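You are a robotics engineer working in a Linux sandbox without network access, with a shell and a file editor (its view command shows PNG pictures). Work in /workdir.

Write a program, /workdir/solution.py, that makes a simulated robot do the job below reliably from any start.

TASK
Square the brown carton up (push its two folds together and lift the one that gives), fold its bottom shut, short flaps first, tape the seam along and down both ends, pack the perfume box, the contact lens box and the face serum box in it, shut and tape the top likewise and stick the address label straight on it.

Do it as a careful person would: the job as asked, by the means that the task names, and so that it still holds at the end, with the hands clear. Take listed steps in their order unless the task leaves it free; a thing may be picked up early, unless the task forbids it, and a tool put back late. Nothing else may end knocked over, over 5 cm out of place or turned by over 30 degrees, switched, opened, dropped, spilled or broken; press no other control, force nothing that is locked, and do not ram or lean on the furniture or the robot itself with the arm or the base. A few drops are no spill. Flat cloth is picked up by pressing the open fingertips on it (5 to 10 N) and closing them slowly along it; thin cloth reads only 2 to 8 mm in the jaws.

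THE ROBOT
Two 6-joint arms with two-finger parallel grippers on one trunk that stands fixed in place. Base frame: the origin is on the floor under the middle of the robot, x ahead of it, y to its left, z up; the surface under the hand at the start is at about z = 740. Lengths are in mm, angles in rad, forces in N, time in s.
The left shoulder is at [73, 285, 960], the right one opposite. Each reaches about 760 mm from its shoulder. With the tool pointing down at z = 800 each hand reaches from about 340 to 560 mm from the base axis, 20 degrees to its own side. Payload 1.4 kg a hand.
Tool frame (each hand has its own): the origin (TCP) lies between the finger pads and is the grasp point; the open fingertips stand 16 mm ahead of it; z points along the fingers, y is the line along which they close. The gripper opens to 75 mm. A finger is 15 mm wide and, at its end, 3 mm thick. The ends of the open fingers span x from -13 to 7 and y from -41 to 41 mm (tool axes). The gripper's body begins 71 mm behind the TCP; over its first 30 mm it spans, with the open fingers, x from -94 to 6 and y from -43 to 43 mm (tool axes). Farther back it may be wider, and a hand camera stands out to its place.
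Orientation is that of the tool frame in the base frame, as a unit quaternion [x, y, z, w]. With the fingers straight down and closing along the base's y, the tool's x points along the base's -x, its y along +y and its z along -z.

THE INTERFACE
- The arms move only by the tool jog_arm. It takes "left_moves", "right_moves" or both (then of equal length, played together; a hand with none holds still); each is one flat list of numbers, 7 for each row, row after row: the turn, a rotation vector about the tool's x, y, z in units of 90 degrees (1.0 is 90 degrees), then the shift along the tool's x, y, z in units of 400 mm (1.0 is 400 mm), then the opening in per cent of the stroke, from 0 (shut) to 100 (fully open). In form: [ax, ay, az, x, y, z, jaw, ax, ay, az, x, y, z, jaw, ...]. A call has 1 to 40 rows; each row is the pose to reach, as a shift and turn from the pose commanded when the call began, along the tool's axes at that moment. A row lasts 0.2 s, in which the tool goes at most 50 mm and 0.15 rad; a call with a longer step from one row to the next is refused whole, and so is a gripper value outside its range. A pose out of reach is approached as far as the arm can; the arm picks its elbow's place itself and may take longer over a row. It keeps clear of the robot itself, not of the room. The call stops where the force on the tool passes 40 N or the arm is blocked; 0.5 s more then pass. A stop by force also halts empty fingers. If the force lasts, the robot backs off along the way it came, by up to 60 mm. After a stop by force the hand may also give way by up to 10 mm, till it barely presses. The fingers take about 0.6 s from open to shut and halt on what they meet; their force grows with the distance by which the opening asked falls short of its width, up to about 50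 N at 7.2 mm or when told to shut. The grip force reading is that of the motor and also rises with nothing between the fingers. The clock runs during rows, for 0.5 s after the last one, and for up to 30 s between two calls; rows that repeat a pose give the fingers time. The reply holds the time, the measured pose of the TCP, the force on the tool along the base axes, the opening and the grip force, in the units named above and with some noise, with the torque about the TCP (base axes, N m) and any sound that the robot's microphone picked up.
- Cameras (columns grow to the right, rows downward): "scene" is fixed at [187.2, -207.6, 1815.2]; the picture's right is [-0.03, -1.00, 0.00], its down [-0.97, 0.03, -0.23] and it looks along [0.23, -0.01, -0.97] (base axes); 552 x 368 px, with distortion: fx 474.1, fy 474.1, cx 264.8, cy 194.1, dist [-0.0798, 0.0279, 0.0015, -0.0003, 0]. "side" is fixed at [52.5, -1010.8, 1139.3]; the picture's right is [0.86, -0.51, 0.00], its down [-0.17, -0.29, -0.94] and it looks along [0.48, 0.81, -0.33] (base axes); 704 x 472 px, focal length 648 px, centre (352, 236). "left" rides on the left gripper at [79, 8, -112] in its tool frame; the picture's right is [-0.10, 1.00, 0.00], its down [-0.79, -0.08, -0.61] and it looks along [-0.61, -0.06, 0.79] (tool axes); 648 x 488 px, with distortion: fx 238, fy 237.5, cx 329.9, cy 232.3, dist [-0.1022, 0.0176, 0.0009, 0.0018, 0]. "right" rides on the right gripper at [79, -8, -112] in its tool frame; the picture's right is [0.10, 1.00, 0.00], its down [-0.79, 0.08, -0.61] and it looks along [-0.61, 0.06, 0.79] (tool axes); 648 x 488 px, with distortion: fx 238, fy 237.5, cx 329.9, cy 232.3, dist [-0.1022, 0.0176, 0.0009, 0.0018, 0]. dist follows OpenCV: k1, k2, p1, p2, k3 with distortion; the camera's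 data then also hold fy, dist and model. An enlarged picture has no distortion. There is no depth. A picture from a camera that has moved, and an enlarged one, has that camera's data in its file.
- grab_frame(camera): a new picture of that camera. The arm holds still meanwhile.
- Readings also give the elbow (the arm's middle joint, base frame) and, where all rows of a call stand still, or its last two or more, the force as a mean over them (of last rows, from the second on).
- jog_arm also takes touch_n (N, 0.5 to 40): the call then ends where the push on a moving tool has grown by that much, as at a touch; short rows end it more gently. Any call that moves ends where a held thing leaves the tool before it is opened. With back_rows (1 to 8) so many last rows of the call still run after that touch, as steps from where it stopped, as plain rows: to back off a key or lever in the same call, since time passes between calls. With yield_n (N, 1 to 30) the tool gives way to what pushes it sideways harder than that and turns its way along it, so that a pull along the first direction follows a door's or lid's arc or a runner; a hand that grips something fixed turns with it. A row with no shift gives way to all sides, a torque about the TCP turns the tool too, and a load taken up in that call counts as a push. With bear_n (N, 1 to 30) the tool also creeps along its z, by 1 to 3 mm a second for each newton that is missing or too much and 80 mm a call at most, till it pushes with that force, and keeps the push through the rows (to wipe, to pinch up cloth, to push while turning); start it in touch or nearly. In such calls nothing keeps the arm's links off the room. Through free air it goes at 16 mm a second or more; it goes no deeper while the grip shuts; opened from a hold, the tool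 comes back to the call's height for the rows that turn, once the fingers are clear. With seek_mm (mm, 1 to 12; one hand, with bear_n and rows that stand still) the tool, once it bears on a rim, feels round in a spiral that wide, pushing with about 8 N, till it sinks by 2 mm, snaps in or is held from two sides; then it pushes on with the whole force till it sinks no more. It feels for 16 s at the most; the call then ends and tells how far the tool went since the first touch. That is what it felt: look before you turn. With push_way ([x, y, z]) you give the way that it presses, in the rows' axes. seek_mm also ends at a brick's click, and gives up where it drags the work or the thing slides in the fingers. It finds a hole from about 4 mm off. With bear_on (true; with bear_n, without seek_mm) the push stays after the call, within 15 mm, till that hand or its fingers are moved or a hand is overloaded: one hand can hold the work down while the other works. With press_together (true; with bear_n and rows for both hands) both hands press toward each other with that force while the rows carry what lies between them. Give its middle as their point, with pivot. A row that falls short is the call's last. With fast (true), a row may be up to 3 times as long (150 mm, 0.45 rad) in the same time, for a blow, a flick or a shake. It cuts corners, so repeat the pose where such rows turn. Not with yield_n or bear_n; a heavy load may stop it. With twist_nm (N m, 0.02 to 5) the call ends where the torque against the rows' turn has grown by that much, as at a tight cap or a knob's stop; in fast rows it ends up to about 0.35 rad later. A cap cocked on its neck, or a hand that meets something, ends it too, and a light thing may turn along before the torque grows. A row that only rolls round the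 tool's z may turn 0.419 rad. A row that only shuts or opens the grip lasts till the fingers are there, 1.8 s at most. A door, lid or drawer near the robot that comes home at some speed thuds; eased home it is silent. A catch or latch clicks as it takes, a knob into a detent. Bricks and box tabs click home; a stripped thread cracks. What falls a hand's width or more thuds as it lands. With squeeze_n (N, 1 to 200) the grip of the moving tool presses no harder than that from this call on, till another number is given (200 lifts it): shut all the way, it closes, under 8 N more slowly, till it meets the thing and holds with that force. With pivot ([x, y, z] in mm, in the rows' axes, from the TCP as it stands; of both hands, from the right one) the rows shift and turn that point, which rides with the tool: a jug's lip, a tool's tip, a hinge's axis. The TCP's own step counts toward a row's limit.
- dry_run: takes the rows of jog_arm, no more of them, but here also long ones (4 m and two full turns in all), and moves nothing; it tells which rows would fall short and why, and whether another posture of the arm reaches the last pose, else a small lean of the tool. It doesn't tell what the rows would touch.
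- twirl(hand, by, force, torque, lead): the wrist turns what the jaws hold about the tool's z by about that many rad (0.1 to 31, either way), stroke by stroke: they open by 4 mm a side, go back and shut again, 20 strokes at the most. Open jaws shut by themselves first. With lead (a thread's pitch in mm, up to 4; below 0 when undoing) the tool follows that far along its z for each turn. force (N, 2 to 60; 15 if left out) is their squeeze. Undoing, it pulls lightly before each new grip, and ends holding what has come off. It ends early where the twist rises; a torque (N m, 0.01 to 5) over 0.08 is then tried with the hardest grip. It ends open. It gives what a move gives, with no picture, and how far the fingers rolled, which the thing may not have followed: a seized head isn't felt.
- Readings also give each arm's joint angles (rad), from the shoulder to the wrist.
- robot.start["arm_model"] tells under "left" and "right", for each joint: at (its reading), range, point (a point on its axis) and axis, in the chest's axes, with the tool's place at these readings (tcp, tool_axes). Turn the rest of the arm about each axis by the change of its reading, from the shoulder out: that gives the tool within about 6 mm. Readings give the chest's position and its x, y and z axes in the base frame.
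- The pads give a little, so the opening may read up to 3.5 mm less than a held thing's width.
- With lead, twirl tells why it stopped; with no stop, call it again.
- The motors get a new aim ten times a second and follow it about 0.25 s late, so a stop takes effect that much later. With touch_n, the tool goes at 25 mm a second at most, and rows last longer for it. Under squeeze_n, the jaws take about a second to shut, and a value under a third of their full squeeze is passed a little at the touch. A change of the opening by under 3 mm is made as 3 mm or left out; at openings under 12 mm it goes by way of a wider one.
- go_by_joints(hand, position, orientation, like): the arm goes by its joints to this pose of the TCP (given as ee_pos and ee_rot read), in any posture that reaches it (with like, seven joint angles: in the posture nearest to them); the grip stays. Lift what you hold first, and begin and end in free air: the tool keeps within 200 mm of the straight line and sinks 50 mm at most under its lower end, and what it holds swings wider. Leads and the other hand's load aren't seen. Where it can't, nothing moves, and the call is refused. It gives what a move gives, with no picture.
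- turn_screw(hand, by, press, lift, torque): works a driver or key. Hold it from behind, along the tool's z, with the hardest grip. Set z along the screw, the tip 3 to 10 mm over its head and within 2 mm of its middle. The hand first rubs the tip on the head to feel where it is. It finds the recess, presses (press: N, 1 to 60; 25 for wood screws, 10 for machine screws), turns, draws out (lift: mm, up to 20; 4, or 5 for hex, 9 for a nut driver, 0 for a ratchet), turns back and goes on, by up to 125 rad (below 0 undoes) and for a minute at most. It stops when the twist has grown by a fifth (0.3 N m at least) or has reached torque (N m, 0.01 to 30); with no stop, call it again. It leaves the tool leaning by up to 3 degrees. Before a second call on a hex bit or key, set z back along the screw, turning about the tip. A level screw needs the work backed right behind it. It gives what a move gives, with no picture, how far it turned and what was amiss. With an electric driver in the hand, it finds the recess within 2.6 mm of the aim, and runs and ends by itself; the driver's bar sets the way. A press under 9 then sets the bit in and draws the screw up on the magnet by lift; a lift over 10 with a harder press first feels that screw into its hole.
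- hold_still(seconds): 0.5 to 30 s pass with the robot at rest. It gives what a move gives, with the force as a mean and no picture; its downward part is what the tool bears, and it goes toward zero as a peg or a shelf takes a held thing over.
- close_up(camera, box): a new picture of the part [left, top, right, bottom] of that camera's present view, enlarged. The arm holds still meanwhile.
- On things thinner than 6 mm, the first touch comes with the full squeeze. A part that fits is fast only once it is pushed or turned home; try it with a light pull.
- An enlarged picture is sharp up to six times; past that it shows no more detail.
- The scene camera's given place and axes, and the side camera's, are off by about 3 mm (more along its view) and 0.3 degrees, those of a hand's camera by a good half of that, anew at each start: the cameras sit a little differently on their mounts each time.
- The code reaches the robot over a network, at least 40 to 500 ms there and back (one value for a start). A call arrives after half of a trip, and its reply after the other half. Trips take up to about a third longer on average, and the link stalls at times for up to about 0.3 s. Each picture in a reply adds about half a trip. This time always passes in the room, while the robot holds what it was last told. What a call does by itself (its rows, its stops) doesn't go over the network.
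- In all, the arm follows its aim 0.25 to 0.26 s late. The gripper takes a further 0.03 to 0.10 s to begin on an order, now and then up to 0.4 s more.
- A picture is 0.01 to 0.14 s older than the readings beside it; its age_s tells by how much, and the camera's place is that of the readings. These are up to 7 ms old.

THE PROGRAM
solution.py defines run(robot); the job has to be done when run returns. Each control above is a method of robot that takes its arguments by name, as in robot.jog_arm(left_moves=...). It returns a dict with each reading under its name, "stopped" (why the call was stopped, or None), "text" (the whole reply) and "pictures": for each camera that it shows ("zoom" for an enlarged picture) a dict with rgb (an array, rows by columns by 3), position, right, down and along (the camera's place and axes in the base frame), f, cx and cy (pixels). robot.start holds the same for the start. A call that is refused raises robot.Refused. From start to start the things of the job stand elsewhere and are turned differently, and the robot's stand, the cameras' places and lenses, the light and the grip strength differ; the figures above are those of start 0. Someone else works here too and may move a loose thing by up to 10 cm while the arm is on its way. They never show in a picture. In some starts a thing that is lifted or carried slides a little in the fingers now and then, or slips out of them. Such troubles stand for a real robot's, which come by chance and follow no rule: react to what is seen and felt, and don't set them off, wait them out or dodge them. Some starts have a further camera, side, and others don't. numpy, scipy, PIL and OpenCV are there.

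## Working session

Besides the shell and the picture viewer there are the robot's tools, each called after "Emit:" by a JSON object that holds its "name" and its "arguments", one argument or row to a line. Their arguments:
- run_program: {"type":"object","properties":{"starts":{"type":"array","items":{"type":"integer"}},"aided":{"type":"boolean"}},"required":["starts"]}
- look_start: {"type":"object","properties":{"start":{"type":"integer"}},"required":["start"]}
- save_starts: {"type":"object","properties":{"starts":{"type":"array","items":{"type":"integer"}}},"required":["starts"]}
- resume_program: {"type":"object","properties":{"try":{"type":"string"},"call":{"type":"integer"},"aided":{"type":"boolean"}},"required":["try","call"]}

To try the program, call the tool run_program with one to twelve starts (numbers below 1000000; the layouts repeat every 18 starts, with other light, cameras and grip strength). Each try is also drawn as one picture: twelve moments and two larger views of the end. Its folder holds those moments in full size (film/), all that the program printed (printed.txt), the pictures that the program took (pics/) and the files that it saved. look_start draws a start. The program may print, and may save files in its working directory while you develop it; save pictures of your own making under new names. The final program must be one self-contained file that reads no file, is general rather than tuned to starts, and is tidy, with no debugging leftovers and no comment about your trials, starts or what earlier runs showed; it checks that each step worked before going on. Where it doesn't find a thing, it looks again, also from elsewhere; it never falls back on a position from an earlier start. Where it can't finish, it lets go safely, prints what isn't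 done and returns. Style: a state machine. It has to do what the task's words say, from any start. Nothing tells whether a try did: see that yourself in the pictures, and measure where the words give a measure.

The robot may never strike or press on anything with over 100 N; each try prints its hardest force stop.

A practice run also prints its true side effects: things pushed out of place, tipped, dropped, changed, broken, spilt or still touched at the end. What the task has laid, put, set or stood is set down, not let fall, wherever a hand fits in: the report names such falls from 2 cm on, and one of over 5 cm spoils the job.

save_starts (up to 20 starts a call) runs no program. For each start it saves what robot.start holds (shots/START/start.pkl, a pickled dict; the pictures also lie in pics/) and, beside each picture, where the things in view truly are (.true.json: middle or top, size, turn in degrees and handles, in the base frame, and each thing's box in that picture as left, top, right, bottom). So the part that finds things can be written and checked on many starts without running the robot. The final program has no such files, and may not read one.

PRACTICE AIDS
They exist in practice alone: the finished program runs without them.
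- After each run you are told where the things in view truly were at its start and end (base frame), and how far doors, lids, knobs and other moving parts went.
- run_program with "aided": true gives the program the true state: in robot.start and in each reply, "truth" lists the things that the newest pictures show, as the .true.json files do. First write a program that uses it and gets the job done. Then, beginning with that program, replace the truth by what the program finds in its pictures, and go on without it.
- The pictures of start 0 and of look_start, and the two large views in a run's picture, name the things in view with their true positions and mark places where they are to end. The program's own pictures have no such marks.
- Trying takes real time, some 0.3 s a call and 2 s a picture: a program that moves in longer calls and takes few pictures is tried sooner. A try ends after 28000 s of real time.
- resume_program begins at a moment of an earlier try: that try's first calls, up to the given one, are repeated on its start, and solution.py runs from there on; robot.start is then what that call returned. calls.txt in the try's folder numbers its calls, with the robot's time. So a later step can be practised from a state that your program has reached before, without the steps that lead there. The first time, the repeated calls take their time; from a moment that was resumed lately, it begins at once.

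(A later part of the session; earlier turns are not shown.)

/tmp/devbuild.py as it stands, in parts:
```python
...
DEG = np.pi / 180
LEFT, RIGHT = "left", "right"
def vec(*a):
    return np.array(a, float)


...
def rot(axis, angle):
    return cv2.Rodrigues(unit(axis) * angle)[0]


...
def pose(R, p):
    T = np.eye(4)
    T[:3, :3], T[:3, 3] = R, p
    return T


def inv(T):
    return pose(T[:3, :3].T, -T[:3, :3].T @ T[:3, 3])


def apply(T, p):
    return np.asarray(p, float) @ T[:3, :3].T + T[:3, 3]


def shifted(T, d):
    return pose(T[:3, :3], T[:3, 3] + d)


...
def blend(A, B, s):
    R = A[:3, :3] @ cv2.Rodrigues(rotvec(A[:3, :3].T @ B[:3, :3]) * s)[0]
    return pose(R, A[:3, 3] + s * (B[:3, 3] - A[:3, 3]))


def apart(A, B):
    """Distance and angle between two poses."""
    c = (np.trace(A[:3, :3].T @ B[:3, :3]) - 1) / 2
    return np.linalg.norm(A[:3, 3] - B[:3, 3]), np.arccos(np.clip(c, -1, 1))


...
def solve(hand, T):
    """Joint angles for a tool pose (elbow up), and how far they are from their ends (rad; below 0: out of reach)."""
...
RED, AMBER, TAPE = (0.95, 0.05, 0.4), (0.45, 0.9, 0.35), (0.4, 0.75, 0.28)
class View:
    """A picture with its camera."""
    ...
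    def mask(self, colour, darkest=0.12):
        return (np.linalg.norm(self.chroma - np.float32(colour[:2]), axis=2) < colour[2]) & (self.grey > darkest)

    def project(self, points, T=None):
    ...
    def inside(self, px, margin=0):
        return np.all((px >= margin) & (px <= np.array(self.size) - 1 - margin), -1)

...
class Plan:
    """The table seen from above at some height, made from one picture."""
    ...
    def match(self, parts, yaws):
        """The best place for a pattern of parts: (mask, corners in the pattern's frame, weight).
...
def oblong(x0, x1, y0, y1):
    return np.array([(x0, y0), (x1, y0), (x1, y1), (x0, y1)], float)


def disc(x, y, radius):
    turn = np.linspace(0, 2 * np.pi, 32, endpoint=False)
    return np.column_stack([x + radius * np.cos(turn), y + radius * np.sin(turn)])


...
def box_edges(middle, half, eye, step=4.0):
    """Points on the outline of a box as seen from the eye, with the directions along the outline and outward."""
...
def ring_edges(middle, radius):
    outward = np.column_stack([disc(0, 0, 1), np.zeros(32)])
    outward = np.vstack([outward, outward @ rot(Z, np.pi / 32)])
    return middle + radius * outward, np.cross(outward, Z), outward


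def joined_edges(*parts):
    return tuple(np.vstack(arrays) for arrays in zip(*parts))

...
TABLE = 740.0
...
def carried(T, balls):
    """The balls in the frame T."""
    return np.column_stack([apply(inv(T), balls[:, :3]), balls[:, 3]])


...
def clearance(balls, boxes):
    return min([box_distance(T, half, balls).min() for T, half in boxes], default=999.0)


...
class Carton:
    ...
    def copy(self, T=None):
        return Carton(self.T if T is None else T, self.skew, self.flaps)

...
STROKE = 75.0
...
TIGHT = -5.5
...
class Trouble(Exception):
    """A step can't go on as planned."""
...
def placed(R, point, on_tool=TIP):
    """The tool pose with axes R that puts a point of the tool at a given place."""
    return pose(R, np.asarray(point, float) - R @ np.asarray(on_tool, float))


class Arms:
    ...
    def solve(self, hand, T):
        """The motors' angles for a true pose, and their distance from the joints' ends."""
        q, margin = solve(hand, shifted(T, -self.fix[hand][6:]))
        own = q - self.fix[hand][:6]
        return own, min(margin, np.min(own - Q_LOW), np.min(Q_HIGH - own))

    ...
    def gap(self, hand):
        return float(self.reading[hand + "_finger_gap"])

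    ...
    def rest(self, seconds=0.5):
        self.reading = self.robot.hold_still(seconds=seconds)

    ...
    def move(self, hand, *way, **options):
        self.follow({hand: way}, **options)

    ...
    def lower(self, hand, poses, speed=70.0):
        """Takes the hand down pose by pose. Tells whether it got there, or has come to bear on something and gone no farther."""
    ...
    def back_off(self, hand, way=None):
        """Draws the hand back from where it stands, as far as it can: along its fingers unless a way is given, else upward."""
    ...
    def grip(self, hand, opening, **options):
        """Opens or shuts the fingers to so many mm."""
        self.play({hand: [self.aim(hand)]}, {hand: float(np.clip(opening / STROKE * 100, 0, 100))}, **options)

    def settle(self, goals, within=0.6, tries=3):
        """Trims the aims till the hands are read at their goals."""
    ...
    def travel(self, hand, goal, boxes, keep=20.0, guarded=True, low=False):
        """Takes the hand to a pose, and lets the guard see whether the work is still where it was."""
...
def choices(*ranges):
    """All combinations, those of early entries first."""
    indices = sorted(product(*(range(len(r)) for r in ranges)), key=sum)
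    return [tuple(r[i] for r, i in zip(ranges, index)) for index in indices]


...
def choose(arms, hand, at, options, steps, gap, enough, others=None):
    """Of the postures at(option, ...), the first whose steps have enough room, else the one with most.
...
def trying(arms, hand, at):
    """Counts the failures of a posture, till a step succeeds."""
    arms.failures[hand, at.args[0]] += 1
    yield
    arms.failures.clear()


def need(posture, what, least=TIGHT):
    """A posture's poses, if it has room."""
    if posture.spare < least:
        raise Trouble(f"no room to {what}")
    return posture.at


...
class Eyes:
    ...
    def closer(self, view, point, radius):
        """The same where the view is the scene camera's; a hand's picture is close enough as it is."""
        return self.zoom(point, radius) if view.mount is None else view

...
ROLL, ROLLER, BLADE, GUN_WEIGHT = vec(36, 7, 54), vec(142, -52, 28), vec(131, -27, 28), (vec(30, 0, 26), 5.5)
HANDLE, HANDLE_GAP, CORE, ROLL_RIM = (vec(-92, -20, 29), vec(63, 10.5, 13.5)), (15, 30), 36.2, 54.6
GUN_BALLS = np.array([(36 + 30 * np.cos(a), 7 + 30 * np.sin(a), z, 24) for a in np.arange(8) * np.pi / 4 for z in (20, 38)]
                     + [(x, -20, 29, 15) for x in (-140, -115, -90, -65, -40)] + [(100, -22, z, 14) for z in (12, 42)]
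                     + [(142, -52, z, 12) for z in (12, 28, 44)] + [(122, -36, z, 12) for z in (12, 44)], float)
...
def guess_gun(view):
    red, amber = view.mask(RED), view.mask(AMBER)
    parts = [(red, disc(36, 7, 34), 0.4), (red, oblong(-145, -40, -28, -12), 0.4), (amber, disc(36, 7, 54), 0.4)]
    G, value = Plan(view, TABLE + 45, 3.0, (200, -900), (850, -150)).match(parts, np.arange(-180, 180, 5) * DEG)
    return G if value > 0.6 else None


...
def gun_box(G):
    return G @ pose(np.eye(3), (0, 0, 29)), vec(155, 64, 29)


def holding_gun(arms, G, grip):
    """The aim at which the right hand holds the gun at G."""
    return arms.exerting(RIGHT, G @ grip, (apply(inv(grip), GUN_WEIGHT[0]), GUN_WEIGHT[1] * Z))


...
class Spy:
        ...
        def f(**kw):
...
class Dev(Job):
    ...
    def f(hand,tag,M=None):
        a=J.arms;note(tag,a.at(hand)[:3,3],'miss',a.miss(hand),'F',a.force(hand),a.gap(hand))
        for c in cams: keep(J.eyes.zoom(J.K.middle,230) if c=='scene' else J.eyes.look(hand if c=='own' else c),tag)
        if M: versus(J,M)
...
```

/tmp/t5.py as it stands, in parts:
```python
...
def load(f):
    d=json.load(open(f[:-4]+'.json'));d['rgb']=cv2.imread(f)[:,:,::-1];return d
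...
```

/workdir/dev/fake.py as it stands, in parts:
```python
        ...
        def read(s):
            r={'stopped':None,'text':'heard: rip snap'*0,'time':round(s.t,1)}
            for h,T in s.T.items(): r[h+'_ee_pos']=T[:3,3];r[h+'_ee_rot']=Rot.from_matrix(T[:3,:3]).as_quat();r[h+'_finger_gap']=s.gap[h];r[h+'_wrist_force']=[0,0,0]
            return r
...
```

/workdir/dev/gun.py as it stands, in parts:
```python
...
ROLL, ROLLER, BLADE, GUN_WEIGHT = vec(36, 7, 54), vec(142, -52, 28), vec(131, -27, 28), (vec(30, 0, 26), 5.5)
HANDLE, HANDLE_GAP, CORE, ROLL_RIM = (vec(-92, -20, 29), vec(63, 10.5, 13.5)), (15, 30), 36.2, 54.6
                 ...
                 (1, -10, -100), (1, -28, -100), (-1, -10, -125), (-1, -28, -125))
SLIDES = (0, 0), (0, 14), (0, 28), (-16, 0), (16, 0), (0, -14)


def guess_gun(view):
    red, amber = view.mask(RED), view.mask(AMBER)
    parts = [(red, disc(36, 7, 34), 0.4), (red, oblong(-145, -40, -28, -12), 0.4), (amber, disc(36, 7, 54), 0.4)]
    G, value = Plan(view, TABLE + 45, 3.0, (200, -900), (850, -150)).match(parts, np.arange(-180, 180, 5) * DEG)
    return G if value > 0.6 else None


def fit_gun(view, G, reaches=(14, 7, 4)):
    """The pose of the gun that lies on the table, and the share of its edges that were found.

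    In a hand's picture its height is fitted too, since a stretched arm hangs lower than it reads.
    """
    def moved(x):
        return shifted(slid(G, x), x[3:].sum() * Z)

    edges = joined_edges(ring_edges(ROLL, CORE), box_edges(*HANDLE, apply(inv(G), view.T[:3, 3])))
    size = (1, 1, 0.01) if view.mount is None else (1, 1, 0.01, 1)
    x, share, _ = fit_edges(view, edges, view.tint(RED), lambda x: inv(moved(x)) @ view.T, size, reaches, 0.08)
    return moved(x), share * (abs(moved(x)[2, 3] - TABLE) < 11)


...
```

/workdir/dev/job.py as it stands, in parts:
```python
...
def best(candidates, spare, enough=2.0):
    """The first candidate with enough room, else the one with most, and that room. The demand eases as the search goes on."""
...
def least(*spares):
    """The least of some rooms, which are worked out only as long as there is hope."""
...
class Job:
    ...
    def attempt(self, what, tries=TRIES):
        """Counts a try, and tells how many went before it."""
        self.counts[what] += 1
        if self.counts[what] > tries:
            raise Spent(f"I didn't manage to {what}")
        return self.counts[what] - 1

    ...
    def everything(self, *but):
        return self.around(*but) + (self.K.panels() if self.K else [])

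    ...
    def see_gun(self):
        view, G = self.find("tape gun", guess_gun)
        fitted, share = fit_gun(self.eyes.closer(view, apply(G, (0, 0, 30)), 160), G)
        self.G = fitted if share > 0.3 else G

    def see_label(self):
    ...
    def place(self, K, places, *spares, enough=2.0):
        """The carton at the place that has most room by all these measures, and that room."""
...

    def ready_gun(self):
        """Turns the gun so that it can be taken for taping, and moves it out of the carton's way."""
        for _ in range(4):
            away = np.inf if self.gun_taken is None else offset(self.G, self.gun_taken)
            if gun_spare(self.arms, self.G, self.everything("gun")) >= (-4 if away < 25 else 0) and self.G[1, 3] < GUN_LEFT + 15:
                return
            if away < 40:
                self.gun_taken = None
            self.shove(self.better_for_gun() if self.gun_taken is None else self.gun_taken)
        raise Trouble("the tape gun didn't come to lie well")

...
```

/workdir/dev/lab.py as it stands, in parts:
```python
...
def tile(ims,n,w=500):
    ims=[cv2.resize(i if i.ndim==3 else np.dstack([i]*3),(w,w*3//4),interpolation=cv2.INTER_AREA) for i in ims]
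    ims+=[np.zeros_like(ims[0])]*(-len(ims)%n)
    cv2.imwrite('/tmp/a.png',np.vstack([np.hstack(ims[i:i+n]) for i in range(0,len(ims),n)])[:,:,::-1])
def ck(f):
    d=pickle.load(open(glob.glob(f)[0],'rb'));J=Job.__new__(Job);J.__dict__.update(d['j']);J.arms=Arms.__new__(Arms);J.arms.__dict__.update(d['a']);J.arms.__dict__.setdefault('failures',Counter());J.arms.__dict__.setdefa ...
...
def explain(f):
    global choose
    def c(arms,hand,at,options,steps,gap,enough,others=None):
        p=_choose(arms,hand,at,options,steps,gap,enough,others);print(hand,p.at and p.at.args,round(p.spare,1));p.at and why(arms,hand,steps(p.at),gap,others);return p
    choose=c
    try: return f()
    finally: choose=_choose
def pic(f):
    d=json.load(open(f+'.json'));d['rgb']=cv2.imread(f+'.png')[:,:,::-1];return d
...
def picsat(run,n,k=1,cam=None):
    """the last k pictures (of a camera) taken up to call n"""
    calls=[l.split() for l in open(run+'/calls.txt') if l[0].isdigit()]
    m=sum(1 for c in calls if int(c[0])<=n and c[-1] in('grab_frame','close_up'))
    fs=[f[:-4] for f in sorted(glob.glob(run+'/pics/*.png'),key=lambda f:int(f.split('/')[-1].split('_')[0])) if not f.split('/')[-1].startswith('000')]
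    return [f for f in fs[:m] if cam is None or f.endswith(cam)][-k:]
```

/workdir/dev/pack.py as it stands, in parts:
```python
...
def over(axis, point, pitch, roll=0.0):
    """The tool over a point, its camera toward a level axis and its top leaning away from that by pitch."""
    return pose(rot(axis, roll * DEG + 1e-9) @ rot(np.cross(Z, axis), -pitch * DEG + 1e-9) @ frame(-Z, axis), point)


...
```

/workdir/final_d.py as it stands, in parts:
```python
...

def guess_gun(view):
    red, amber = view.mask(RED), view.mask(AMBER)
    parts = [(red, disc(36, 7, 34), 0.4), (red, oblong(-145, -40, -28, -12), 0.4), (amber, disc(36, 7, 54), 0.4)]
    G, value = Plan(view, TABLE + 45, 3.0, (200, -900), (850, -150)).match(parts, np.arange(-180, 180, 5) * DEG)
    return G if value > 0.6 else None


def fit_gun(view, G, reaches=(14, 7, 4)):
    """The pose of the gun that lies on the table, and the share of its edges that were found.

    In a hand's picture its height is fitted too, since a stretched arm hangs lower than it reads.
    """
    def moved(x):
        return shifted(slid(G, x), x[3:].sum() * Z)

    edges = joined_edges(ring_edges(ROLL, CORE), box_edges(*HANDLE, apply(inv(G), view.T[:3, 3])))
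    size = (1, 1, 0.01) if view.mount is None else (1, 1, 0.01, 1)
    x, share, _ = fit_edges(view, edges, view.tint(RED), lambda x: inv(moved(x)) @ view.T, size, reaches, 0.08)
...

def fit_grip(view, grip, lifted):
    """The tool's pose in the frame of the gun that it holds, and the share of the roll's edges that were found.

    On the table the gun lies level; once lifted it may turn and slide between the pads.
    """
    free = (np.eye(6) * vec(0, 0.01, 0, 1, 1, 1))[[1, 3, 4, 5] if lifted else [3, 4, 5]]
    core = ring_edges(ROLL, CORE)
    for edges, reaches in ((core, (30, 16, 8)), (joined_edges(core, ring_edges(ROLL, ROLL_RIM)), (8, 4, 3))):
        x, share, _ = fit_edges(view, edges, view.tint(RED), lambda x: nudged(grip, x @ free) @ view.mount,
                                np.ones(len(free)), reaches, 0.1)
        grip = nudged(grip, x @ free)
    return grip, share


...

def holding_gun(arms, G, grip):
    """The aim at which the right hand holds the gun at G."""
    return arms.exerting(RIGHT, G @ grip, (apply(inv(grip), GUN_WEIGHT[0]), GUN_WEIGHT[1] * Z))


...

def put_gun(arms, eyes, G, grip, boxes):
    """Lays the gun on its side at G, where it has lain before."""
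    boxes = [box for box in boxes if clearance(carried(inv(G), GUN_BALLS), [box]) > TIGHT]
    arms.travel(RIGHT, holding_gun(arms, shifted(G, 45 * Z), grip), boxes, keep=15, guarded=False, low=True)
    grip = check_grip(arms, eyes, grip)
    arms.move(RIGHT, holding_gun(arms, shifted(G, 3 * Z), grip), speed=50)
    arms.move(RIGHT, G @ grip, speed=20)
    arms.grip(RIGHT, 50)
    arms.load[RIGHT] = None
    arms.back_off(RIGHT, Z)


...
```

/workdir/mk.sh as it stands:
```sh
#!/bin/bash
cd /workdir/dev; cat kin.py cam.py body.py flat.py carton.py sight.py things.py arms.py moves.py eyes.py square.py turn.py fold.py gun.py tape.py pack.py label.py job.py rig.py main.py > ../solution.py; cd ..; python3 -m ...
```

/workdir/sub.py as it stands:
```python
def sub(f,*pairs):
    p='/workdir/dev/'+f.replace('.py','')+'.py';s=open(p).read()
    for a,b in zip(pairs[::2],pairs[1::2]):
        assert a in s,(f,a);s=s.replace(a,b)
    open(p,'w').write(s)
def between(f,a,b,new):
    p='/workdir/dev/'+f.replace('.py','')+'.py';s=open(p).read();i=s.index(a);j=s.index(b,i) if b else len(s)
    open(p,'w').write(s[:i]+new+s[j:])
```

View /tmp/b.png

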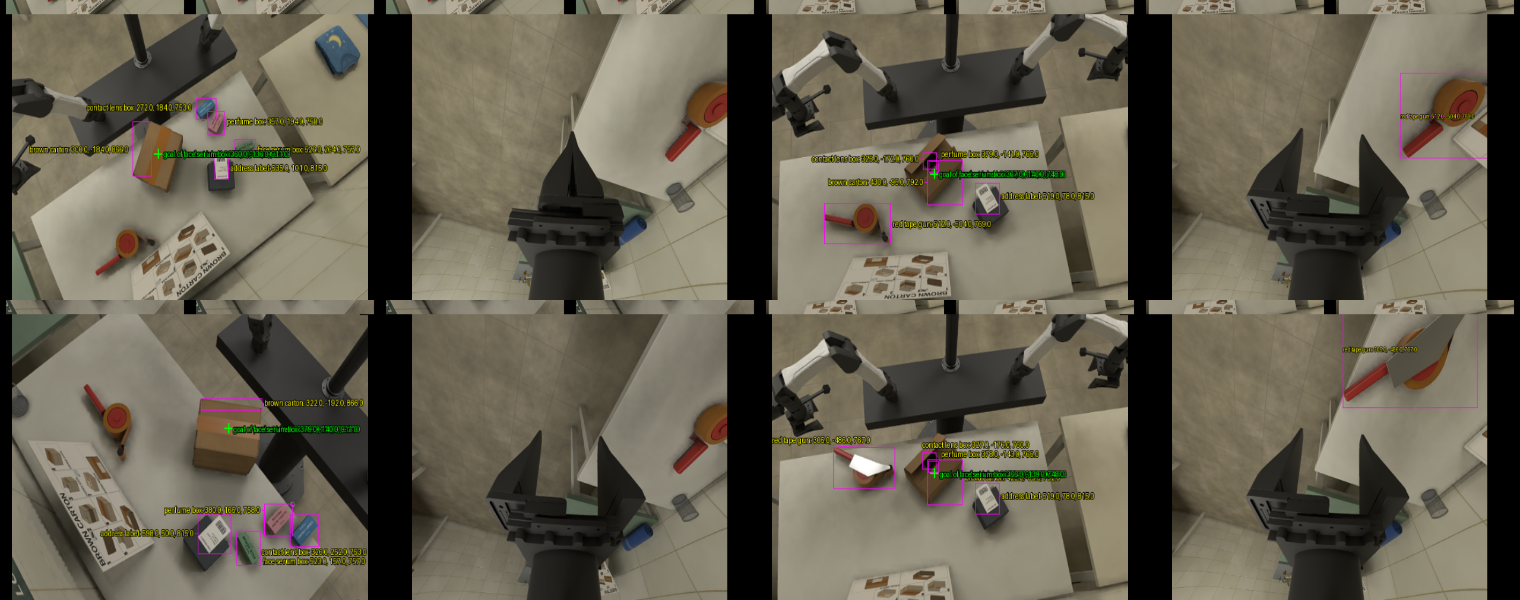

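```bash
cd /workdir && cat dev/lab.py | cut -c1-200; grep -nE "^(RED|AMBER|TAPE)|RED, " dev/*.py | head -4; grep -n "    def find" -A16 dev/job.py; grep -n "    def views" -A14 dev/job.py; grep -n "def closer" -A14 dev/eyes.py; grep -n "def blend" -A6 dev/kin.py; grep -n "def tidy" -A22 dev/job.py
```

```text
"""offline: all modules, ideal arms"""
import os,sys,types,numpy as np
os.makedirs('/tmp/fake',exist_ok=True);_d=os.getcwd();os.chdir('/tmp/fake')
_src=open('/workdir/solution.py').read()
exec(compile(_src,'solution.py','exec'),globals());os.chdir(_d)
import pickle,json,glob
class _R: start=pickle.load(open('/workdir/shots/8/start.pkl','rb'))
a=Arms(_R())
def truth(i):
    T={}
    for f in glob.glob(f'/workdir/shots/{i}/pics/*.true.json'):
        for t in json.load(open(f))['things']: T[t['name']]=t
    return T
def seen(f):
    (rgb,fo,c,T,white),K=pickle.load(open(f,'rb'))
    v=View(dict(rgb=rgb,f=fo[0],fy=fo[1],cx=c[0]+.5,cy=c[1]+.5),T,white)
    return Sight(v,np.zeros(rgb.shape[:2],bool),False),K
def tile(ims,n,w=500):
    ims=[cv2.resize(i if i.ndim==3 else np.dstack([i]*3),(w,w*3//4),interpolation=cv2.INTER_AREA) for i in ims]
    ims+=[np.zeros_like(ims[0])]*(-len(ims)%n)
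    cv2.imwrite('/tmp/a.png',np.vstack([np.hstack(ims[i:i+n]) for i in range(0,len(ims),n)])[:,:,::-1])
def ck(f):
    d=pickle.load(open(glob.glob(f)[0],'rb'));J=Job.__new__(Job);J.__dict__.update(d['j']);J.arms=Arms.__new__(Arms);J.arms.__dict__.update(d['a']);J.arms.__dict__.setdefault('failures',Counter());J.a
def why(arms,hand,steps,gap,others=None):
    for n,(T,avoid,touch) in enumerate(steps):
        q,m=arms.solve(hand,T);b=arms.balls(hand,T,gap);depth=(b[:,:3]-T[:3,3])@T[:3,2]+b[:,3];hind=(depth<-12)|(np.arange(len(b))>=2*len(FINGER))
        def w(bs,bx):
            if not bx: return '-'
            D=np.array([box_distance(*x,bs) for x in bx]);i,j=np.unravel_index(D.argmin(),D.shape);return f'{D.min():.0f}(box{i},ball{j})'
        print(' ',n,f'reach {m/DEG*2-6:.0f} j{np.minimum(q-Q_LOW,Q_HIGH-q).argmin()}','avoid',w(b,avoid),'touch',w(b[hind],touch+[TOP]),f'own {arms.own_room(hand,T,b):.0f}','' if others is None else r
_choose=choose
def explain(f):
    global choose
    def c(arms,hand,at,options,steps,gap,enough,others=None):
        p=_choose(arms,hand,at,options,steps,gap,enough,others);print(hand,p.at and p.at.args,round(p.spare,1));p.at and why(arms,hand,steps(p.at),gap,others);return p
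    choose=c
    try: return f()
    finally: choose=_choose
def pic(f):
    d=json.load(open(f+'.json'));d['rgb']=cv2.imread(f+'.png')[:,:,::-1];return d
def handview(run,f,gap):
    d=pickle.load(open(sorted(glob.glob(run+'/*.ck'),key=lambda f:int(f[:-3].split('_')[-1]))[-1],'rb'));A=Arms.__new__(Arms);A.__dict__.update(d['a'])
    h=f.split('_')[-1];mount=d['e']['mount'][h];D=pic(f);raw=View(D,white=np.ones(3)).T@inv(mount);T=A.true(h,raw)
    v=View(D,T@mount);v.mount=mount;v.hidden=own_hand(v,gap);return v,T
def picsat(run,n,k=1,cam=None):
    """the last k pictures (of a camera) taken up to call n"""
    calls=[l.split() for l in open(run+'/calls.txt') if l[0].isdigit()]
    m=sum(1 for c in calls if int(c[0])<=n and c[-1] in('grab_frame','close_up'))
    fs=[f[:-4] for f in sorted(glob.glob(run+'/pics/*.png'),key=lambda f:int(f.split('/')[-1].split('_')[0])) if not f.split('/')[-1].startswith('000')]
    return [f for f in fs[:m] if cam is None or f.endswith(cam)][-k:]
dev/cam.py:7:RED, AMBER, TAPE = (0.95, 0.05, 0.4), (0.45, 0.9, 0.35), (0.4, 0.75, 0.28)
dev/gun.py:85:        there = coloured(view, RED, G @ pose(np.eye(3), HANDLE[0]), HANDLE[1]) > 0.75
dev/gun.py:86:        note("gun", G[:3, 3], share, coloured(view, RED, G @ pose(np.eye(3), HANDLE[0]), HANDLE[1]))
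dev/square.py:4:FLAT_SKEW, GAPING, SQUARED, FLAT_TOP, SLACK = 2.0, 10.0, 70.0, 10.0, 7.0
114:    def find(self, what, guess):
115-        for view in self.views():
116-            found = guess(view)
117-            if found is not None:
118-                return view, found
119-        raise Trouble(f"I can't find the {what}")
120-
121-    def see_flat(self):
122-        view, C = self.find("flat carton", guess_flat)
123-        C, share = fit_flat(self.eyes.closer(view, apply(C, (75, 0, 10)), 190), C)
124-        if share < 0.4:
125-            raise Trouble("the flat carton's edges aren't clear")
126-        self.K = opened(C)
127-        self.eyes.note_backdrop(self.K)
128-        note("flat", C[:2, 3], self.K.yaw, share)
129-
130-    def see_gun(self):
--
347:    def find_flat(self):
348-        self.attempt("find the carton")
349-        self.see_flat()
350-        far = max(T[0, 3] + np.abs(T[0, :3]) @ half for T, half in self.K.panels())
351-        self.beyond = [block(max(far + 10, 600) + 250, -210, 0, (500, 540, 400))]
352-        return self.calibrate
353-
354-    def calibrate(self):
355-        """Finds each arm's offsets from its camera's pictures of the flat carton."""
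356-        if not self.uncalibrated:
357-            return self.survey
358-        arms, eyes, hand = self.arms, self.eyes, self.uncalibrated[0]
359-        self.attempt(f"calibrate the {hand} arm", 4)
360-        C, sights, arms.fix[hand] = flat_frame(self.K), [], np.zeros(9)
361-        for T in eyes.viewpoints(hand, apply(C, (75, 0, 10)), self.around()):
362-            with suppress(Trouble):
363-                arms.travel(hand, T, self.around())
103:    def views(self):
104-        """Pictures to search in: the scene camera's, then the hand cameras' from several places."""
105-        self.park()
106-        yield self.eyes.look("scene")
107-        for hand, (x, y) in LOOKOUTS:
108-            with suppress(Trouble):
109-                self.eyes.go_looking(hand, vec(x, y, TABLE), -Z, (330, 280), self.everything())
110-                view = self.eyes.look(hand)
111-                self.park()
112-                yield view
113-
114-    def find(self, what, guess):
115-        for view in self.views():
116-            found = guess(view)
117-            if found is not None:
41:    def closer(self, view, point, radius):
42-        """The same where the view is the scene camera's; a hand's picture is close enough as it is."""
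43-        return self.zoom(point, radius) if view.mount is None else view
44-
45-    def note_backdrop(self, K):
46-        """Notes where the scene camera sees brown that isn't the flat carton."""
47-        view = self.look("scene")
48-        points = np.vstack([apply(T, RIM * half) for T, half in K.panels()])
49-        carton = np.zeros(self.backdrop.shape, np.uint8)
50-        cv2.fillConvexPoly(carton, cv2.convexHull(view.project(points).astype(np.int32)), 1)
51-        beside = cv2.dilate(carton, np.ones((19, 19), np.uint8)) == 0
52-        self.backdrop[beside] = ((cv2.blur(brownness(view), (5, 5)) > -0.5) & (view.grey > 0.1))[beside]
53-
54-    def sight(self, point):
55-        """An enlarged picture for finding the carton in, but for what the arms hide."""
69:def blend(A, B, s):
70-    R = A[:3, :3] @ cv2.Rodrigues(rotvec(A[:3, :3].T @ B[:3, :3]) * s)[0]
71-    return pose(R, A[:3, 3] + s * (B[:3, 3] - A[:3, 3]))
72-
73-
74-def apart(A, B):
75-    """Distance and angle between two poses."""
597:    def tidy(self):
598-        """Puts the gun back as it lay, and takes the hands away."""
599-        self.attempt("put the tape gun back")
600-        self.see_gun()
601-        far, turn = apart(self.G, self.gun_home)
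602-        if far > 20 or turn > 12 * DEG:
603-            self.shove(self.gun_home)
604-            return self.tidy
605-        self.park()
606-        self.tidied = True
607-        return None
608-
609-    # -------- trouble
610-
611-    def let_go(self, anywhere):
612-        """Puts down what the hands hold, but for the label, and draws them back."""
613-        arms = self.arms
614-        for hand in HANDS:
615-            if anywhere and arms.load[hand] is not None and arms.gap(hand) > 15:
616-                with suppress(Trouble):
617-                    arms.lower(hand, [shifted(arms.aim(hand), -down * Z) for down in range(10, 300, 10)])
618-                arms.load[hand] = None
619-        if self.grip is not None and arms.load[RIGHT] is not None:
```

```bash
cd /workdir && cat > /tmp/e.py <<'E'
from sub import *
sub('gun', """SLIDES = (0, 0), (0, 14), (0, 28), (-16, 0), (16, 0), (0, -14)
""", """SLIDES = (0, 0), (0, 14), (0, 28), (-16, 0), (16, 0), (0, -14)
# Its handle, roll, roller with the tape's end, and the plate on its underside, each as the corners of a hull.
GUN_PARTS = [np.array([(*corner, z) for corner in corners for z in ends]) for corners, ends in (
    (oblong(-155, -29, -30.5, -9.5), (15.5, 42.5)), (disc(36, 7, ROLL_RIM), (4, 54)), (np.vstack([disc(142, -52, 12), (75, 45)]), (4, 54)),
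    (((-45, -6), (-45, -34), (140, -62), (148, -44), (50, 22)), (0,)))]
# How it can rest, each a quarter turn on from the one before: on its plate, on the roller, plate up, on the roll.
RESTS = [rot(Y, -tilt * DEG + 1e-9) @ rot(X, n * np.pi / 2 + 1e-9) for n, tilt in enumerate((0, 6.4, 0, 21.5))]


def lifted(G):
    return apply(G, np.vstack(GUN_PARTS))[:, 2].min() - TABLE


def rest_of(G):
    return int(np.argmax([R[2] @ G[2, :3] for R in RESTS]))


def resting(G, rest):
    \"\"\"The gun in one of its rests, with its handle where that is at G.\"\"\"
    M = placed(rot(Z, np.arctan2(G[1, 0], G[0, 0]) + 1e-9) @ RESTS[rest % 4], apply(G, HANDLE[0]), HANDLE[0])
    return shifted(M, -lifted(M) * Z)
""",
"""def fit_gun(view, G, reaches=(14, 7, 4)):
""", """def guess_handle(view):
    \"\"\"The same for a gun in any rest; the pose is that of one on its plate.\"\"\"
    red, amber = view.mask(RED), view.mask(AMBER)
    parts = [(red, oblong(-150, -50, -28, -12), 1), (red, oblong(-175, -50, -50, 10), -1), (amber, oblong(-20, 120, -80, 40), 1)]
    G, value = Plan(view, TABLE + 35, 3.0, (150, -900), (850, -100)).match(parts, np.arange(-180, 180, 5) * DEG)
    note("handle", value)
    return G if value > 0.6 else None


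def gun_likeness(view, G):
    \"\"\"How well the red and amber of a picture agree with the gun at G.\"\"\"
    drawn = np.zeros(view.size[::-1], np.uint8)
    plate_hides = apply(inv(G), view.T[:3, 3])[2] < 0
    for part, shade in zip(GUN_PARTS[:3 + plate_hides], (1, 1, 1, 0)):
        cv2.fillConvexPoly(drawn, cv2.convexHull(view.project(apply(G, part)).astype(np.int32)), shade)
    seen = view.mask(RED) | view.mask(AMBER)
    return (drawn & seen).sum() / max((drawn | seen).sum(), 1)


def fit_gun(view, G, reaches=(14, 7, 4)):
""",
"""    edges = joined_edges(ring_edges(ROLL, CORE), box_edges(*HANDLE, apply(inv(G), view.T[:3, 3])))
""", """    edges = box_edges(*HANDLE, apply(inv(G), view.T[:3, 3]))
    edges = joined_edges(ring_edges(ROLL, CORE), edges) if rest_of(G) == 0 else edges
""",
"share * (abs(moved(x)[2, 3] - TABLE) < 11)", "share * (abs(lifted(moved(x))) < 11)")
E
PYTHONPATH=. python3 /tmp/e.py && sed -i 's/def lifted(G)/def over_table(G)/; s/-lifted(M)/-over_table(M)/; s/abs(lifted(moved/abs(over_table(moved/' dev/gun.py && ./mk.sh && cat > /tmp/t.py <<'E'
exec(open('/workdir/dev/lab.py').read())
note=lambda *x:print(*x)
run='runs/115_start9024'
J=ck(run+'/tape_353.ck');print(J.G.round(2))
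fs=picsat(run,362,6);print(fs)
E=pickle.load(open(run+'/tape_353.ck','rb'))['e'];print(E.keys())
sc=[f for f in fs if f.endswith('scene')][-1];z=fs[-1]
T=E['lens']['scene'].T if 'scene' not in E['mount'] else None
import inspect
print(open('/workdir/dev/eyes.py').read()[:2300])
E
python3 /tmp/t.py
```

```text
[[  -0.5   -0.8    0.   559.6]
 [   0.8   -0.5    0.  -401.1]
 [   0.     0.     1.   737.4]
 [   0.     0.     0.     1. ]]
['runs/115_start9024/pics/395_zoom', 'runs/115_start9024/pics/396_scene', 'runs/115_start9024/pics/397_zoom', 'runs/115_start9024/pics/398_scene', 'runs/115_start9024/pics/401_left', 'runs/115_start9024/pics/405_right']
dict_keys(['mount', 'lens', 'white', 'backdrop'])

# ---------------------------------------------------------------- cameras and calibration

FIX_SPREAD = np.r_[np.full(6, 2.5 * DEG), 10, 10, 6]
MODEL_SPREAD = np.r_[np.full(3, 0.25 * DEG), np.full(3, 1.2)]


class Eyes:
    """Takes pictures and gives each its camera's true pose."""

    def __init__(self, robot, arms):
        self.robot, self.arms = robot, arms
        pictures = robot.start["pictures"]
        self.mount = {h: inv(arms.raw(h)) @ View(pictures[h]).T for h in HANDS}
        self.lens = {name: View(pictures[name]) for name in (*HANDS, "scene")}
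        self.white = None
        self.backdrop = np.zeros(self.lens["scene"].size[::-1], np.float32)

    def look(self, camera):
        reply = self.robot.grab_frame(camera=camera)
        data = reply["pictures"][camera]
        if camera not in HANDS:
            view = View(data)
            self.white = view.white
            return view
        raw = View(data, white=np.ones(3)).T @ inv(self.mount[camera])
        view = View(data, self.arms.true(camera, raw) @ self.mount[camera])
        view.raw, view.mount = raw, self.mount[camera]
        view.hidden = own_hand(view, self.arms.gap(camera))
        return view

    def zoom(self, point, radius):
        """An enlarged scene picture round a point."""
        lens = self.lens["scene"]
        middle = lens.project(point)
        half = radius * lens.f[0] / np.linalg.norm(lens.T[:3, 3] - point) * vec(1.3, 1)
        box = np.r_[np.maximum(middle - half, 0), np.minimum(middle + half, lens.size)]
        reply = self.robot.close_up(camera="scene", box=[int(v) for v in box])
        return View(reply["pictures"]["zoom"], white=self.white)

    def closer(self, view, point, radius):
        """The same where the view is the scene camera's; a hand's picture is close enough as it is."""
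        return self.zoom(point, radius) if view.mount is None else view

    def note_backdrop(self, K):
        """Notes where the scene camera sees brown that isn't the flat carton."""
        view = self.look("scene")
        points = np.vstack([apply(T, RIM * half) for T, half in K.panels()])
        carton = np.zeros(self.backdrop.shape, np.uint8)
        cv2.fillConvexPoly(carton, cv2.convexHull(view.project(points).astype(np.int32)), 1)
        beside = cv2.di
```

```bash
cd /workdir && cat > /tmp/t.py <<'E'
exec(open('/workdir/dev/lab.py').read())
note=lambda *x:print(*x)
run='runs/115_start9024'
J=ck(run+'/tape_353.ck');A=J.arms
fs=picsat(run,362,2);print(fs)
v=View(pic(fs[0]));z=View(pic(fs[1]),white=v.white)
G=guess_handle(v);print(G[:2,3],np.arctan2(G[1,0],G[0,0])/DEG)
ims=[];fits=[]
for k in range(4):
    M,share=fit_gun(z,resting(G,k),(24,12,6,4));fits.append(M)
    print(k,round(share,2),round(gun_likeness(z,M),2),apply(M,HANDLE[0]).round(),np.arctan2(M[1,0],M[0,0])/DEG)
    im=z.rgb.copy()
    for p in GUN_PARTS: cv2.polylines(im,[cv2.convexHull(z.project(apply(M,p)).astype(np.int32))],True,(0,255,0))
    ims.append(im)
ims.append(np.dstack([z.mask(RED),z.mask(AMBER),z.grey*0]).astype(np.uint8)*255)
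tile(ims,5,320)
pickle.dump(fits,open('/tmp/fits.pkl','wb'))
E
python3 /tmp/t.py
```

```text
['runs/115_start9024/pics/401_left', 'runs/115_start9024/pics/405_right']
handle 0.07214986Traceback (most recent call last):
  File "/tmp/t.py", line 7, in <module>
    G=guess_handle(v);print(G[:2,3],np.arctan2(G[1,0],G[0,0])/DEG)
                            ~^^^^^^
TypeError: 'NoneType' object is not subscriptable
```

View /tmp/a.png

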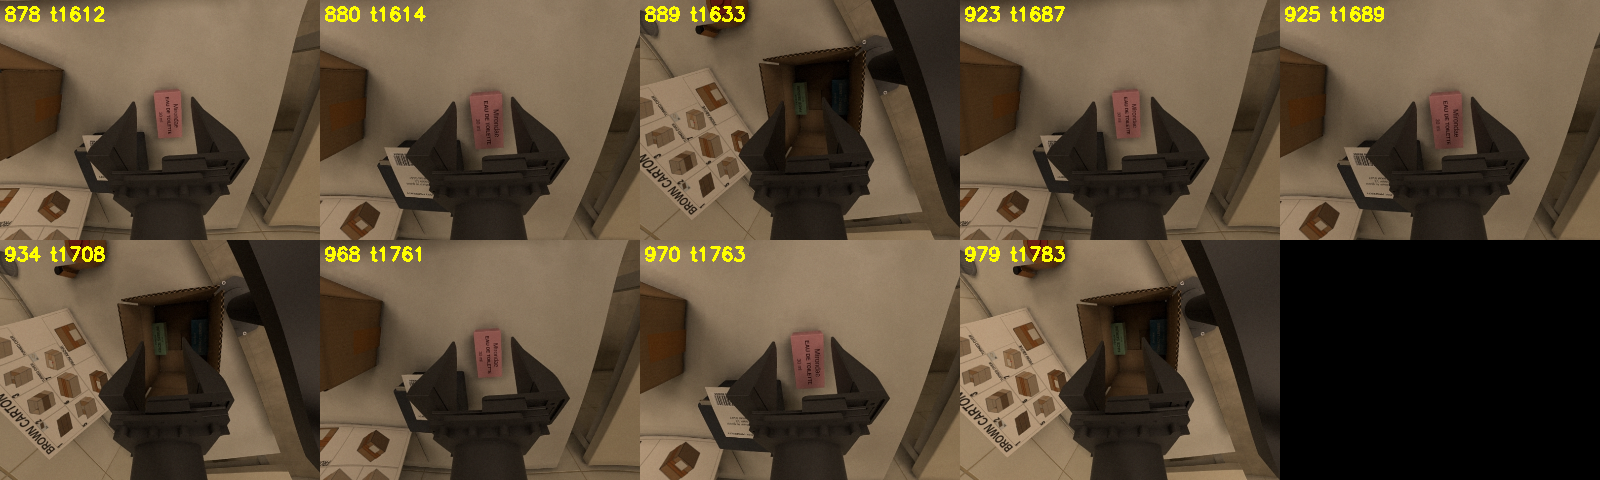

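```bash
cd /workdir && sed -i "s|^fs=picsat(run,362,2).*|fs=picsat(run,362,1,'scene')*2|; s|ims.append(im)|c=z.project(apply(G,(0,0,40))).astype(int);cut=lambda i:i[c[1]-68:c[1]+68,c[0]-90:c[0]+90];ims.append(cut(im))|; s|ims.append(np.dstack(\(.*\)\*255)|ims.append(cut(np.dstack(\1*255))|" /tmp/t.py && python3 /tmp/t.py
```

```text
handle 0.6885999
[ 555. -408.] 130.00000005729578
0 0.24 0.2 [ 620. -486.  769.] 117.03974473660833
1 0.6 0.33 [ 622. -468.  758.] 136.22730633613668
2 0.52 0.15 [ 611. -461.  765.] 144.13612563671165
3 0.77 0.52 [ 639. -482.  773.] 133.33563336197386
```

View /tmp/a.png

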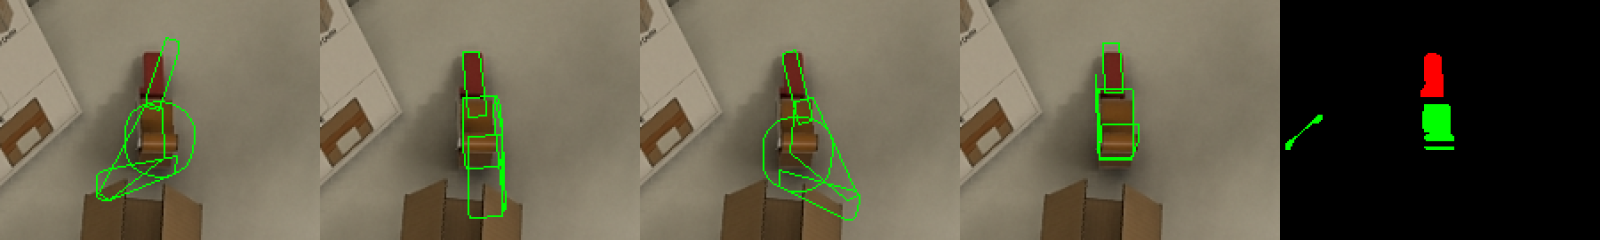

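```bash
cd /workdir && grep -n "^def best" -A22 dev/*.py | cut -d- -f3- | head -34; cat > /tmp/e.py <<'E'
from sub import *
between('gun', "def guess_gun(view):", "def gun_likeness", '''def guess_gun(view):
    red, amber = view.mask(RED), view.mask(AMBER)
    parts = [(red, disc(36, 7, 34), 0.4), (red, oblong(-145, -40, -28, -12), 0.4), (amber, disc(36, 7, 54), 0.4)]
    G, value = Plan(view, TABLE + 45, 3.0, (200, -900), (850, -150)).match(parts, np.arange(-180, 180, 5) * DEG)
    return G if value > 0.6 else guess_handle(view)


def guess_handle(view):
    """The same from the handle, for a gun that is wholly in view, in whichever rest."""
    red, amber = view.mask(RED), view.mask(AMBER)
    parts = [(red, oblong(-150, -50, -28, -12), 1), (red, oblong(-175, -50, -50, 10), -1), (amber, oblong(-20, 120, -80, 40), 1)]
    G, value = Plan(view, TABLE + 35, 3.0, (150, -900), (850, -100)).match(parts, np.arange(-180, 180, 5) * DEG)
    note("handle", value)
    return G if value > 0.5 and view.inside(view.project(apply(G, GUN_PARTS[1]))).all() else None


''')
sub('gun', """    edges = joined_edges(ring_edges(ROLL, CORE), edges) if rest_of(G) == 0 else edges
""", """    edges = [values[edges[0][:, 0] < -60] for values in edges] if rest_of(G) else joined_edges(ring_edges(ROLL, CORE), edges)
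""",
"def fit_grip(view, grip, lifted):", '''def fit_fallen_gun(view):
    """The gun in the rest that agrees best with a picture, if its handle is found."""
    G = guess_handle(view)
    fits = [] if G is None else [fit_gun(view, resting(G, rest), (24, 12, 6, 4))[0] for rest in range(4)]
    note("rests", [round(float(gun_likeness(view, M)), 2) for M in fits])
    return max(fits, key=partial(gun_likeness, view), default=None)


def fit_grip(view, grip, lifted):''',
"def put_gun(arms, eyes, G, grip, boxes):", '''def rolling_way(G, moved, rest, share):
    """The poses in which the gun is moved, and then rolled that share of the way into another rest, always near the table."""
    way = [G, blend(G, moved, 0.5), *[blend(moved, resting(moved, rest), s) for s in np.linspace(0, share, 4)]]
    return [shifted(M, (2 - over_table(M)) * Z) for M in way]


def rolling_posture(arms, way, boxes):
    """A grip from above, on the handle of a gun that lies or on the roll of one that stands; at(gun, height)."""
    G = way[0]
    point = apply(G, (-62, -20, 29)) if rest_of(G) == 2 else apply(G, (*ROLL[:2], 29)) + 34 * Z

    def at(option, gun, up=0):
        pitch, end = option
        return shifted(gun @ inv(G) @ over(end * resting(G, 0)[:3, 0], point, pitch), up * Z)

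    def steps(at):
        stops = (way[-1], 0), (G, 0), (G, 70), *[(M, 0) for M in way[1:-1]]
        return [(at(M, up), boxes, [gun_box(M)]) for M, up in stops]

    return choose(arms, RIGHT, at, choices((0, 15, -15, 30, -30), (1, -1)), steps, 60, 8)


def roll_gun(arms, way, boxes):
    """Takes the gun along a way and lets it settle."""
    at, G = need(rolling_posture(arms, way, boxes), "roll the tape gun over"), way[0]
    with trying(arms, RIGHT, at):
        arms.grip(RIGHT, 55 if rest_of(G) == 2 else STROKE, squeeze_n=200)
        arms.travel(RIGHT, at(G, 70), boxes + [gun_box(G)], keep=15, guarded=False)
        arms.settle({RIGHT: at(G, 70)}, tries=1)
        if not arms.lower(RIGHT, [at(G, up) for up in (48, 36, 24, 12, 0)], 60):
            raise Trouble("the hand has met something on its way down to the tape gun")
        arms.grip(RIGHT, 0)
        note("rolling", at.args, arms.gap(RIGHT))
        if arms.gap(RIGHT) < HANDLE_GAP[0]:
            raise Trouble("the fingers missed the tape gun")
        arms.move(RIGHT, *[holding_gun(arms, M, inv(G) @ at(G)) for M in way], speed=40, spin=0.3)
    arms.grip(RIGHT, arms.gap(RIGHT) + 22)
    arms.back_off(RIGHT)


def put_gun(arms, eyes, G, grip, boxes):''')
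sub('job', """        fitted, share = fit_gun(self.eyes.closer(view, apply(G, (0, 0, 30)), 160), G)
        self.G = fitted if share > 0.3 else G
""", """        view = self.eyes.closer(view, apply(G, (0, 0, 30)), 160)
        fitted, share = fit_gun(view, G)
        self.G = fitted if share > 0.3 else G
        note("see gun", share, gun_likeness(view, self.G))
        fallen = fit_fallen_gun(view) if share < 0.6 and self.gun_home is not None else None
        if fallen is not None and gun_likeness(view, fallen) > gun_likeness(view, self.G) + 0.1:
            self.G = fallen
""",
"""    def ready_gun(self):
        \"\"\"Turns the gun so that it can be taken for taping, and moves it out of the carton's way.\"\"\"
""", """    def right_gun(self):
        \"\"\"Rolls a gun that has fallen back on to its plate, a quarter turn at a time, bringing it toward its place.\"\"\"
        while rest := rest_of(self.G):
            self.attempt("roll the tape gun over")
            G, boxes = self.G, self.everything("gun")
            rolls = choices((0.9, 0.8), (1, 3)) if rest == 2 else choices((0.65, 0.5, 0.4), (0,))
            places = [resting(blend(G, resting(self.gun_home, rest), s), rest) for s in (0.8, 0.6, 0.4, 0.2, 0)]
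            ways = [rolling_way(G, place, to, share) for place in places for share, to in rolls]
            way, room = best(ways, lambda way: least(
                lambda: min(clearance(carried(inv(M), GUN_BALLS), boxes) for M in way[1:]) + 5,
                lambda: rolling_posture(self.arms, way, boxes).spare))
            note("right", rest, apply(G, HANDLE[0]), apply(way[-1], HANDLE[0]), way[-1][2, :3], room)
            roll_gun(self.arms, way, boxes)
            self.see_gun()

    def ready_gun(self):
        \"\"\"Turns the gun so that it can be taken for taping, and moves it out of the carton's way.\"\"\"
        self.right_gun()
""",
"""        self.see_gun()
        far, turn = apart(self.G, self.gun_home)
""", """        self.see_gun()
        self.right_gun()
        far, turn = apart(self.G, self.gun_home)
""")
E
PYTHONPATH=. python3 /tmp/e.py && ./mk.sh && cat > /tmp/t2.py <<'E'
exec(open('/workdir/dev/lab.py').read())
note=lambda *x:print(*x)
run='runs/115_start9024'
J=ck(run+'/tape_353.ck');A=J.arms
v=View(pic(picsat(run,362,1,'scene')[0]))
J.G=fit_fallen_gun(v);print(J.gun_home.round(1)[:2],apply(J.G,HANDLE[0]))
class Done(Exception):pass
def roll_gun(arms,way,boxes):
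    explain(lambda:rolling_posture(arms,way,boxes));raise Done
import time;t=time.time()
try: J.right_gun()
except Done: print(time.time()-t)
E
python3 /tmp/t2.py; python3 -V
```

```text
dev/job.py:17:def best(candidates, spare, enough=2.0):
    """The first candidate with enough room, else the one with most, and that room. The demand eases as the search goes on."""
    top = None, -np.inf
    for n, candidate in enumerate(candidates):
        value = spare(candidate)
        if value > top[1]:
            top = candidate, value
        if top[1] >= enough - min(0.08 * n, 4):
            break
    return top


def least(*spares):
    """The least of some rooms, which are worked out only as long as there is hope."""
    value = np.inf
    for spare in spares:
        value = min(value, spare())
        if value < -8:
            break
    return value


def offset(A, B):
handle 0.6885999
rests [0.2, 0.33, 0.14, 0.49]
[[   0.9   -0.4    0.   431.3]
 [   0.4    0.9    0.  -571.6]] [ 625.9 -468.2  772.9]
right 3 [ 625.9 -468.2  772.9] [ 622.7 -475.6  789.7] [ 0.1 -0.5  0.9] -23.197692594282728
right ((15, -1),) -63.1
  0 reach -54 j3 avoid -63(box0,ball55) touch -27(box0,ball27) own 207 
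  1 reach -51 j5 avoid 4(box0,ball55) touch -27(box0,ball27) own 206 
  2 reach -51 j5 avoid 4(box0,ball55) touch 15(box0,ball0) own 205 
  3 reach -51 j5 avoid 4(box0,ball55) touch -27(box0,ball26) own 206 
  4 reach -51 j5 avoid 4(box0,ball55) touch -27(box0,ball27) own 206 
  5 reach -51 j5 avoid -25(box0,ball55) touch -27(box0,ball27) own 212 
  6 reach -45 j5 avoid -48(box0,ball55) touch -27(box0,ball25) own 215 
0.562617301940918
Python 3.13.15
```

```bash
cd /workdir && cat > /tmp/e.py <<'E'
from sub import *
sub('gun', "[(at(M, up), boxes, [gun_box(M)]) for M, up in stops]", "[(at(M, up), boxes, [(M @ pose(np.eye(3), ROLLER), vec(13, 13, 28))]) for M, up in stops]")
E
PYTHONPATH=. python3 /tmp/e.py && ./mk.sh && cat >> /tmp/t2.py <<'E'
G=J.G;boxes=J.everything('gun');print(boxes[0][0][:3,3],boxes[0][1],apply(G,(36,7,29)))
point=apply(G,(36,7,29))+34*Z
for pitch,end in choices((0,15,-15,30,-30,45,-45),(1,-1)):
    T=over(end*resting(G,0)[:3,0],point,pitch)
    if A.solve(RIGHT,T)[1]>0: print(pitch,end,end='');why(A,RIGHT,[(T,boxes,[(G@pose(np.eye(3),ROLLER),vec(13,13,28))])],60)
E
python3 /tmp/t2.py | tail -n +5
```

```text
right 3 [ 625.9 -468.2  772.9] [ 622.7 -475.6  789.7] [ 0.1 -0.5  0.9] -23.197692594282728
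right ((15, -1),) -63.1
  0 reach -54 j3 avoid -63(box0,ball55) touch -22(box0,ball27) own 207 
  1 reach -51 j5 avoid 4(box0,ball55) touch -22(box0,ball27) own 206 
  2 reach -51 j5 avoid 4(box0,ball55) touch 15(box0,ball17) own 205 
  3 reach -51 j5 avoid 4(box0,ball55) touch -22(box0,ball26) own 206 
  4 reach -51 j5 avoid 4(box0,ball55) touch -22(box0,ball27) own 206 
  5 reach -51 j5 avoid -25(box0,ball55) touch -22(box0,ball27) own 212 
  6 reach -45 j5 avoid -48(box0,ball55) touch -22(box0,ball25) own 215 
0.5068256855010986
[ 850. -210.  940.] [250. 270. 200.] [ 537.6 -374.   794.6]
-15 1  0 reach 45 j3 avoid -38(box0,ball57) touch 11(box0,ball40) own 204 
-30 1  0 reach 93 j3 avoid -8(box0,ball16) touch 5(box0,ball38) own 209 
-45 1  0 reach 109 j4 avoid 11(box0,ball16) touch 2(box0,ball20) own 195 
```

```bash
cd /workdir && cat > /tmp/e.py <<'E'
from sub import *
sub('gun', "[(at(M, up), boxes, [(M @ pose(np.eye(3), ROLLER), vec(13, 13, 28))]) for M, up in stops]",
 "[(at(M, up), beside_gun(M, boxes), [(M @ pose(np.eye(3), ROLLER), vec(13, 13, 28))]) for M, up in stops]",
 "choices((0, 15, -15, 30, -30), (1, -1)), steps", "choices((0, 15, -15, 30, -30, 42, -42), (1, -1)), steps",
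 "arms.travel(RIGHT, at(G, 70), boxes + [gun_box(G)], keep=15, guarded=False)\n        arms.settle", "arms.travel(RIGHT, at(G, 70), beside_gun(G, boxes) + [gun_box(G)], keep=15, guarded=False)\n        arms.settle",
 """    boxes = [box for box in boxes if clearance(carried(inv(G), GUN_BALLS), [box]) > TIGHT]
    arms.travel(RIGHT, holding_gun(arms, shifted(G, 45 * Z), grip), boxes, keep""", """    arms.travel(RIGHT, holding_gun(arms, shifted(G, 45 * Z), grip), beside_gun(G, boxes), keep""",
 "def holding_gun(arms, G, grip):", '''def beside_gun(G, boxes):
    """The boxes but for those that the gun itself reaches into, which are drawn too large there."""
    return [box for box in boxes if clearance(carried(inv(G), GUN_BALLS), [box]) > TIGHT]


def holding_gun(arms, G, grip):''')
sub('job', "for M in way[1:]) + 5,", "for M in way[2:]) + 5,")
E
PYTHONPATH=. python3 /tmp/e.py && ./mk.sh && sed -i '/^G=J.G/,$d' /tmp/t2.py && python3 /tmp/t2.py | tail -n +5
```

```text
right 3 [ 625.9 -468.2  772.9] [ 622.7 -475.6  789.7] [ 0.1 -0.5  0.9] -23.19769259364648
right ((-42, 1),) -4.7
  0 reach 30 j4 avoid -5(box11,ball63) touch 1(box0,ball38) own 221 
  1 reach 114 j4 avoid 14(box6,ball55) touch 1(box0,ball36) own 200 
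  2 reach 106 j3 avoid 18(box6,ball55) touch 41(box0,ball39) own 211 
  3 reach 114 j4 avoid 14(box6,ball55) touch 1(box0,ball36) own 200 
  4 reach 114 j4 avoid 14(box6,ball55) touch 1(box0,ball37) own 200 
  5 reach 85 j4 avoid 11(box6,ball55) touch 1(box0,ball36) own 217 
  6 reach 57 j4 avoid 8(box6,ball55) touch 1(box0,ball37) own 220 
1.5969457626342773
```

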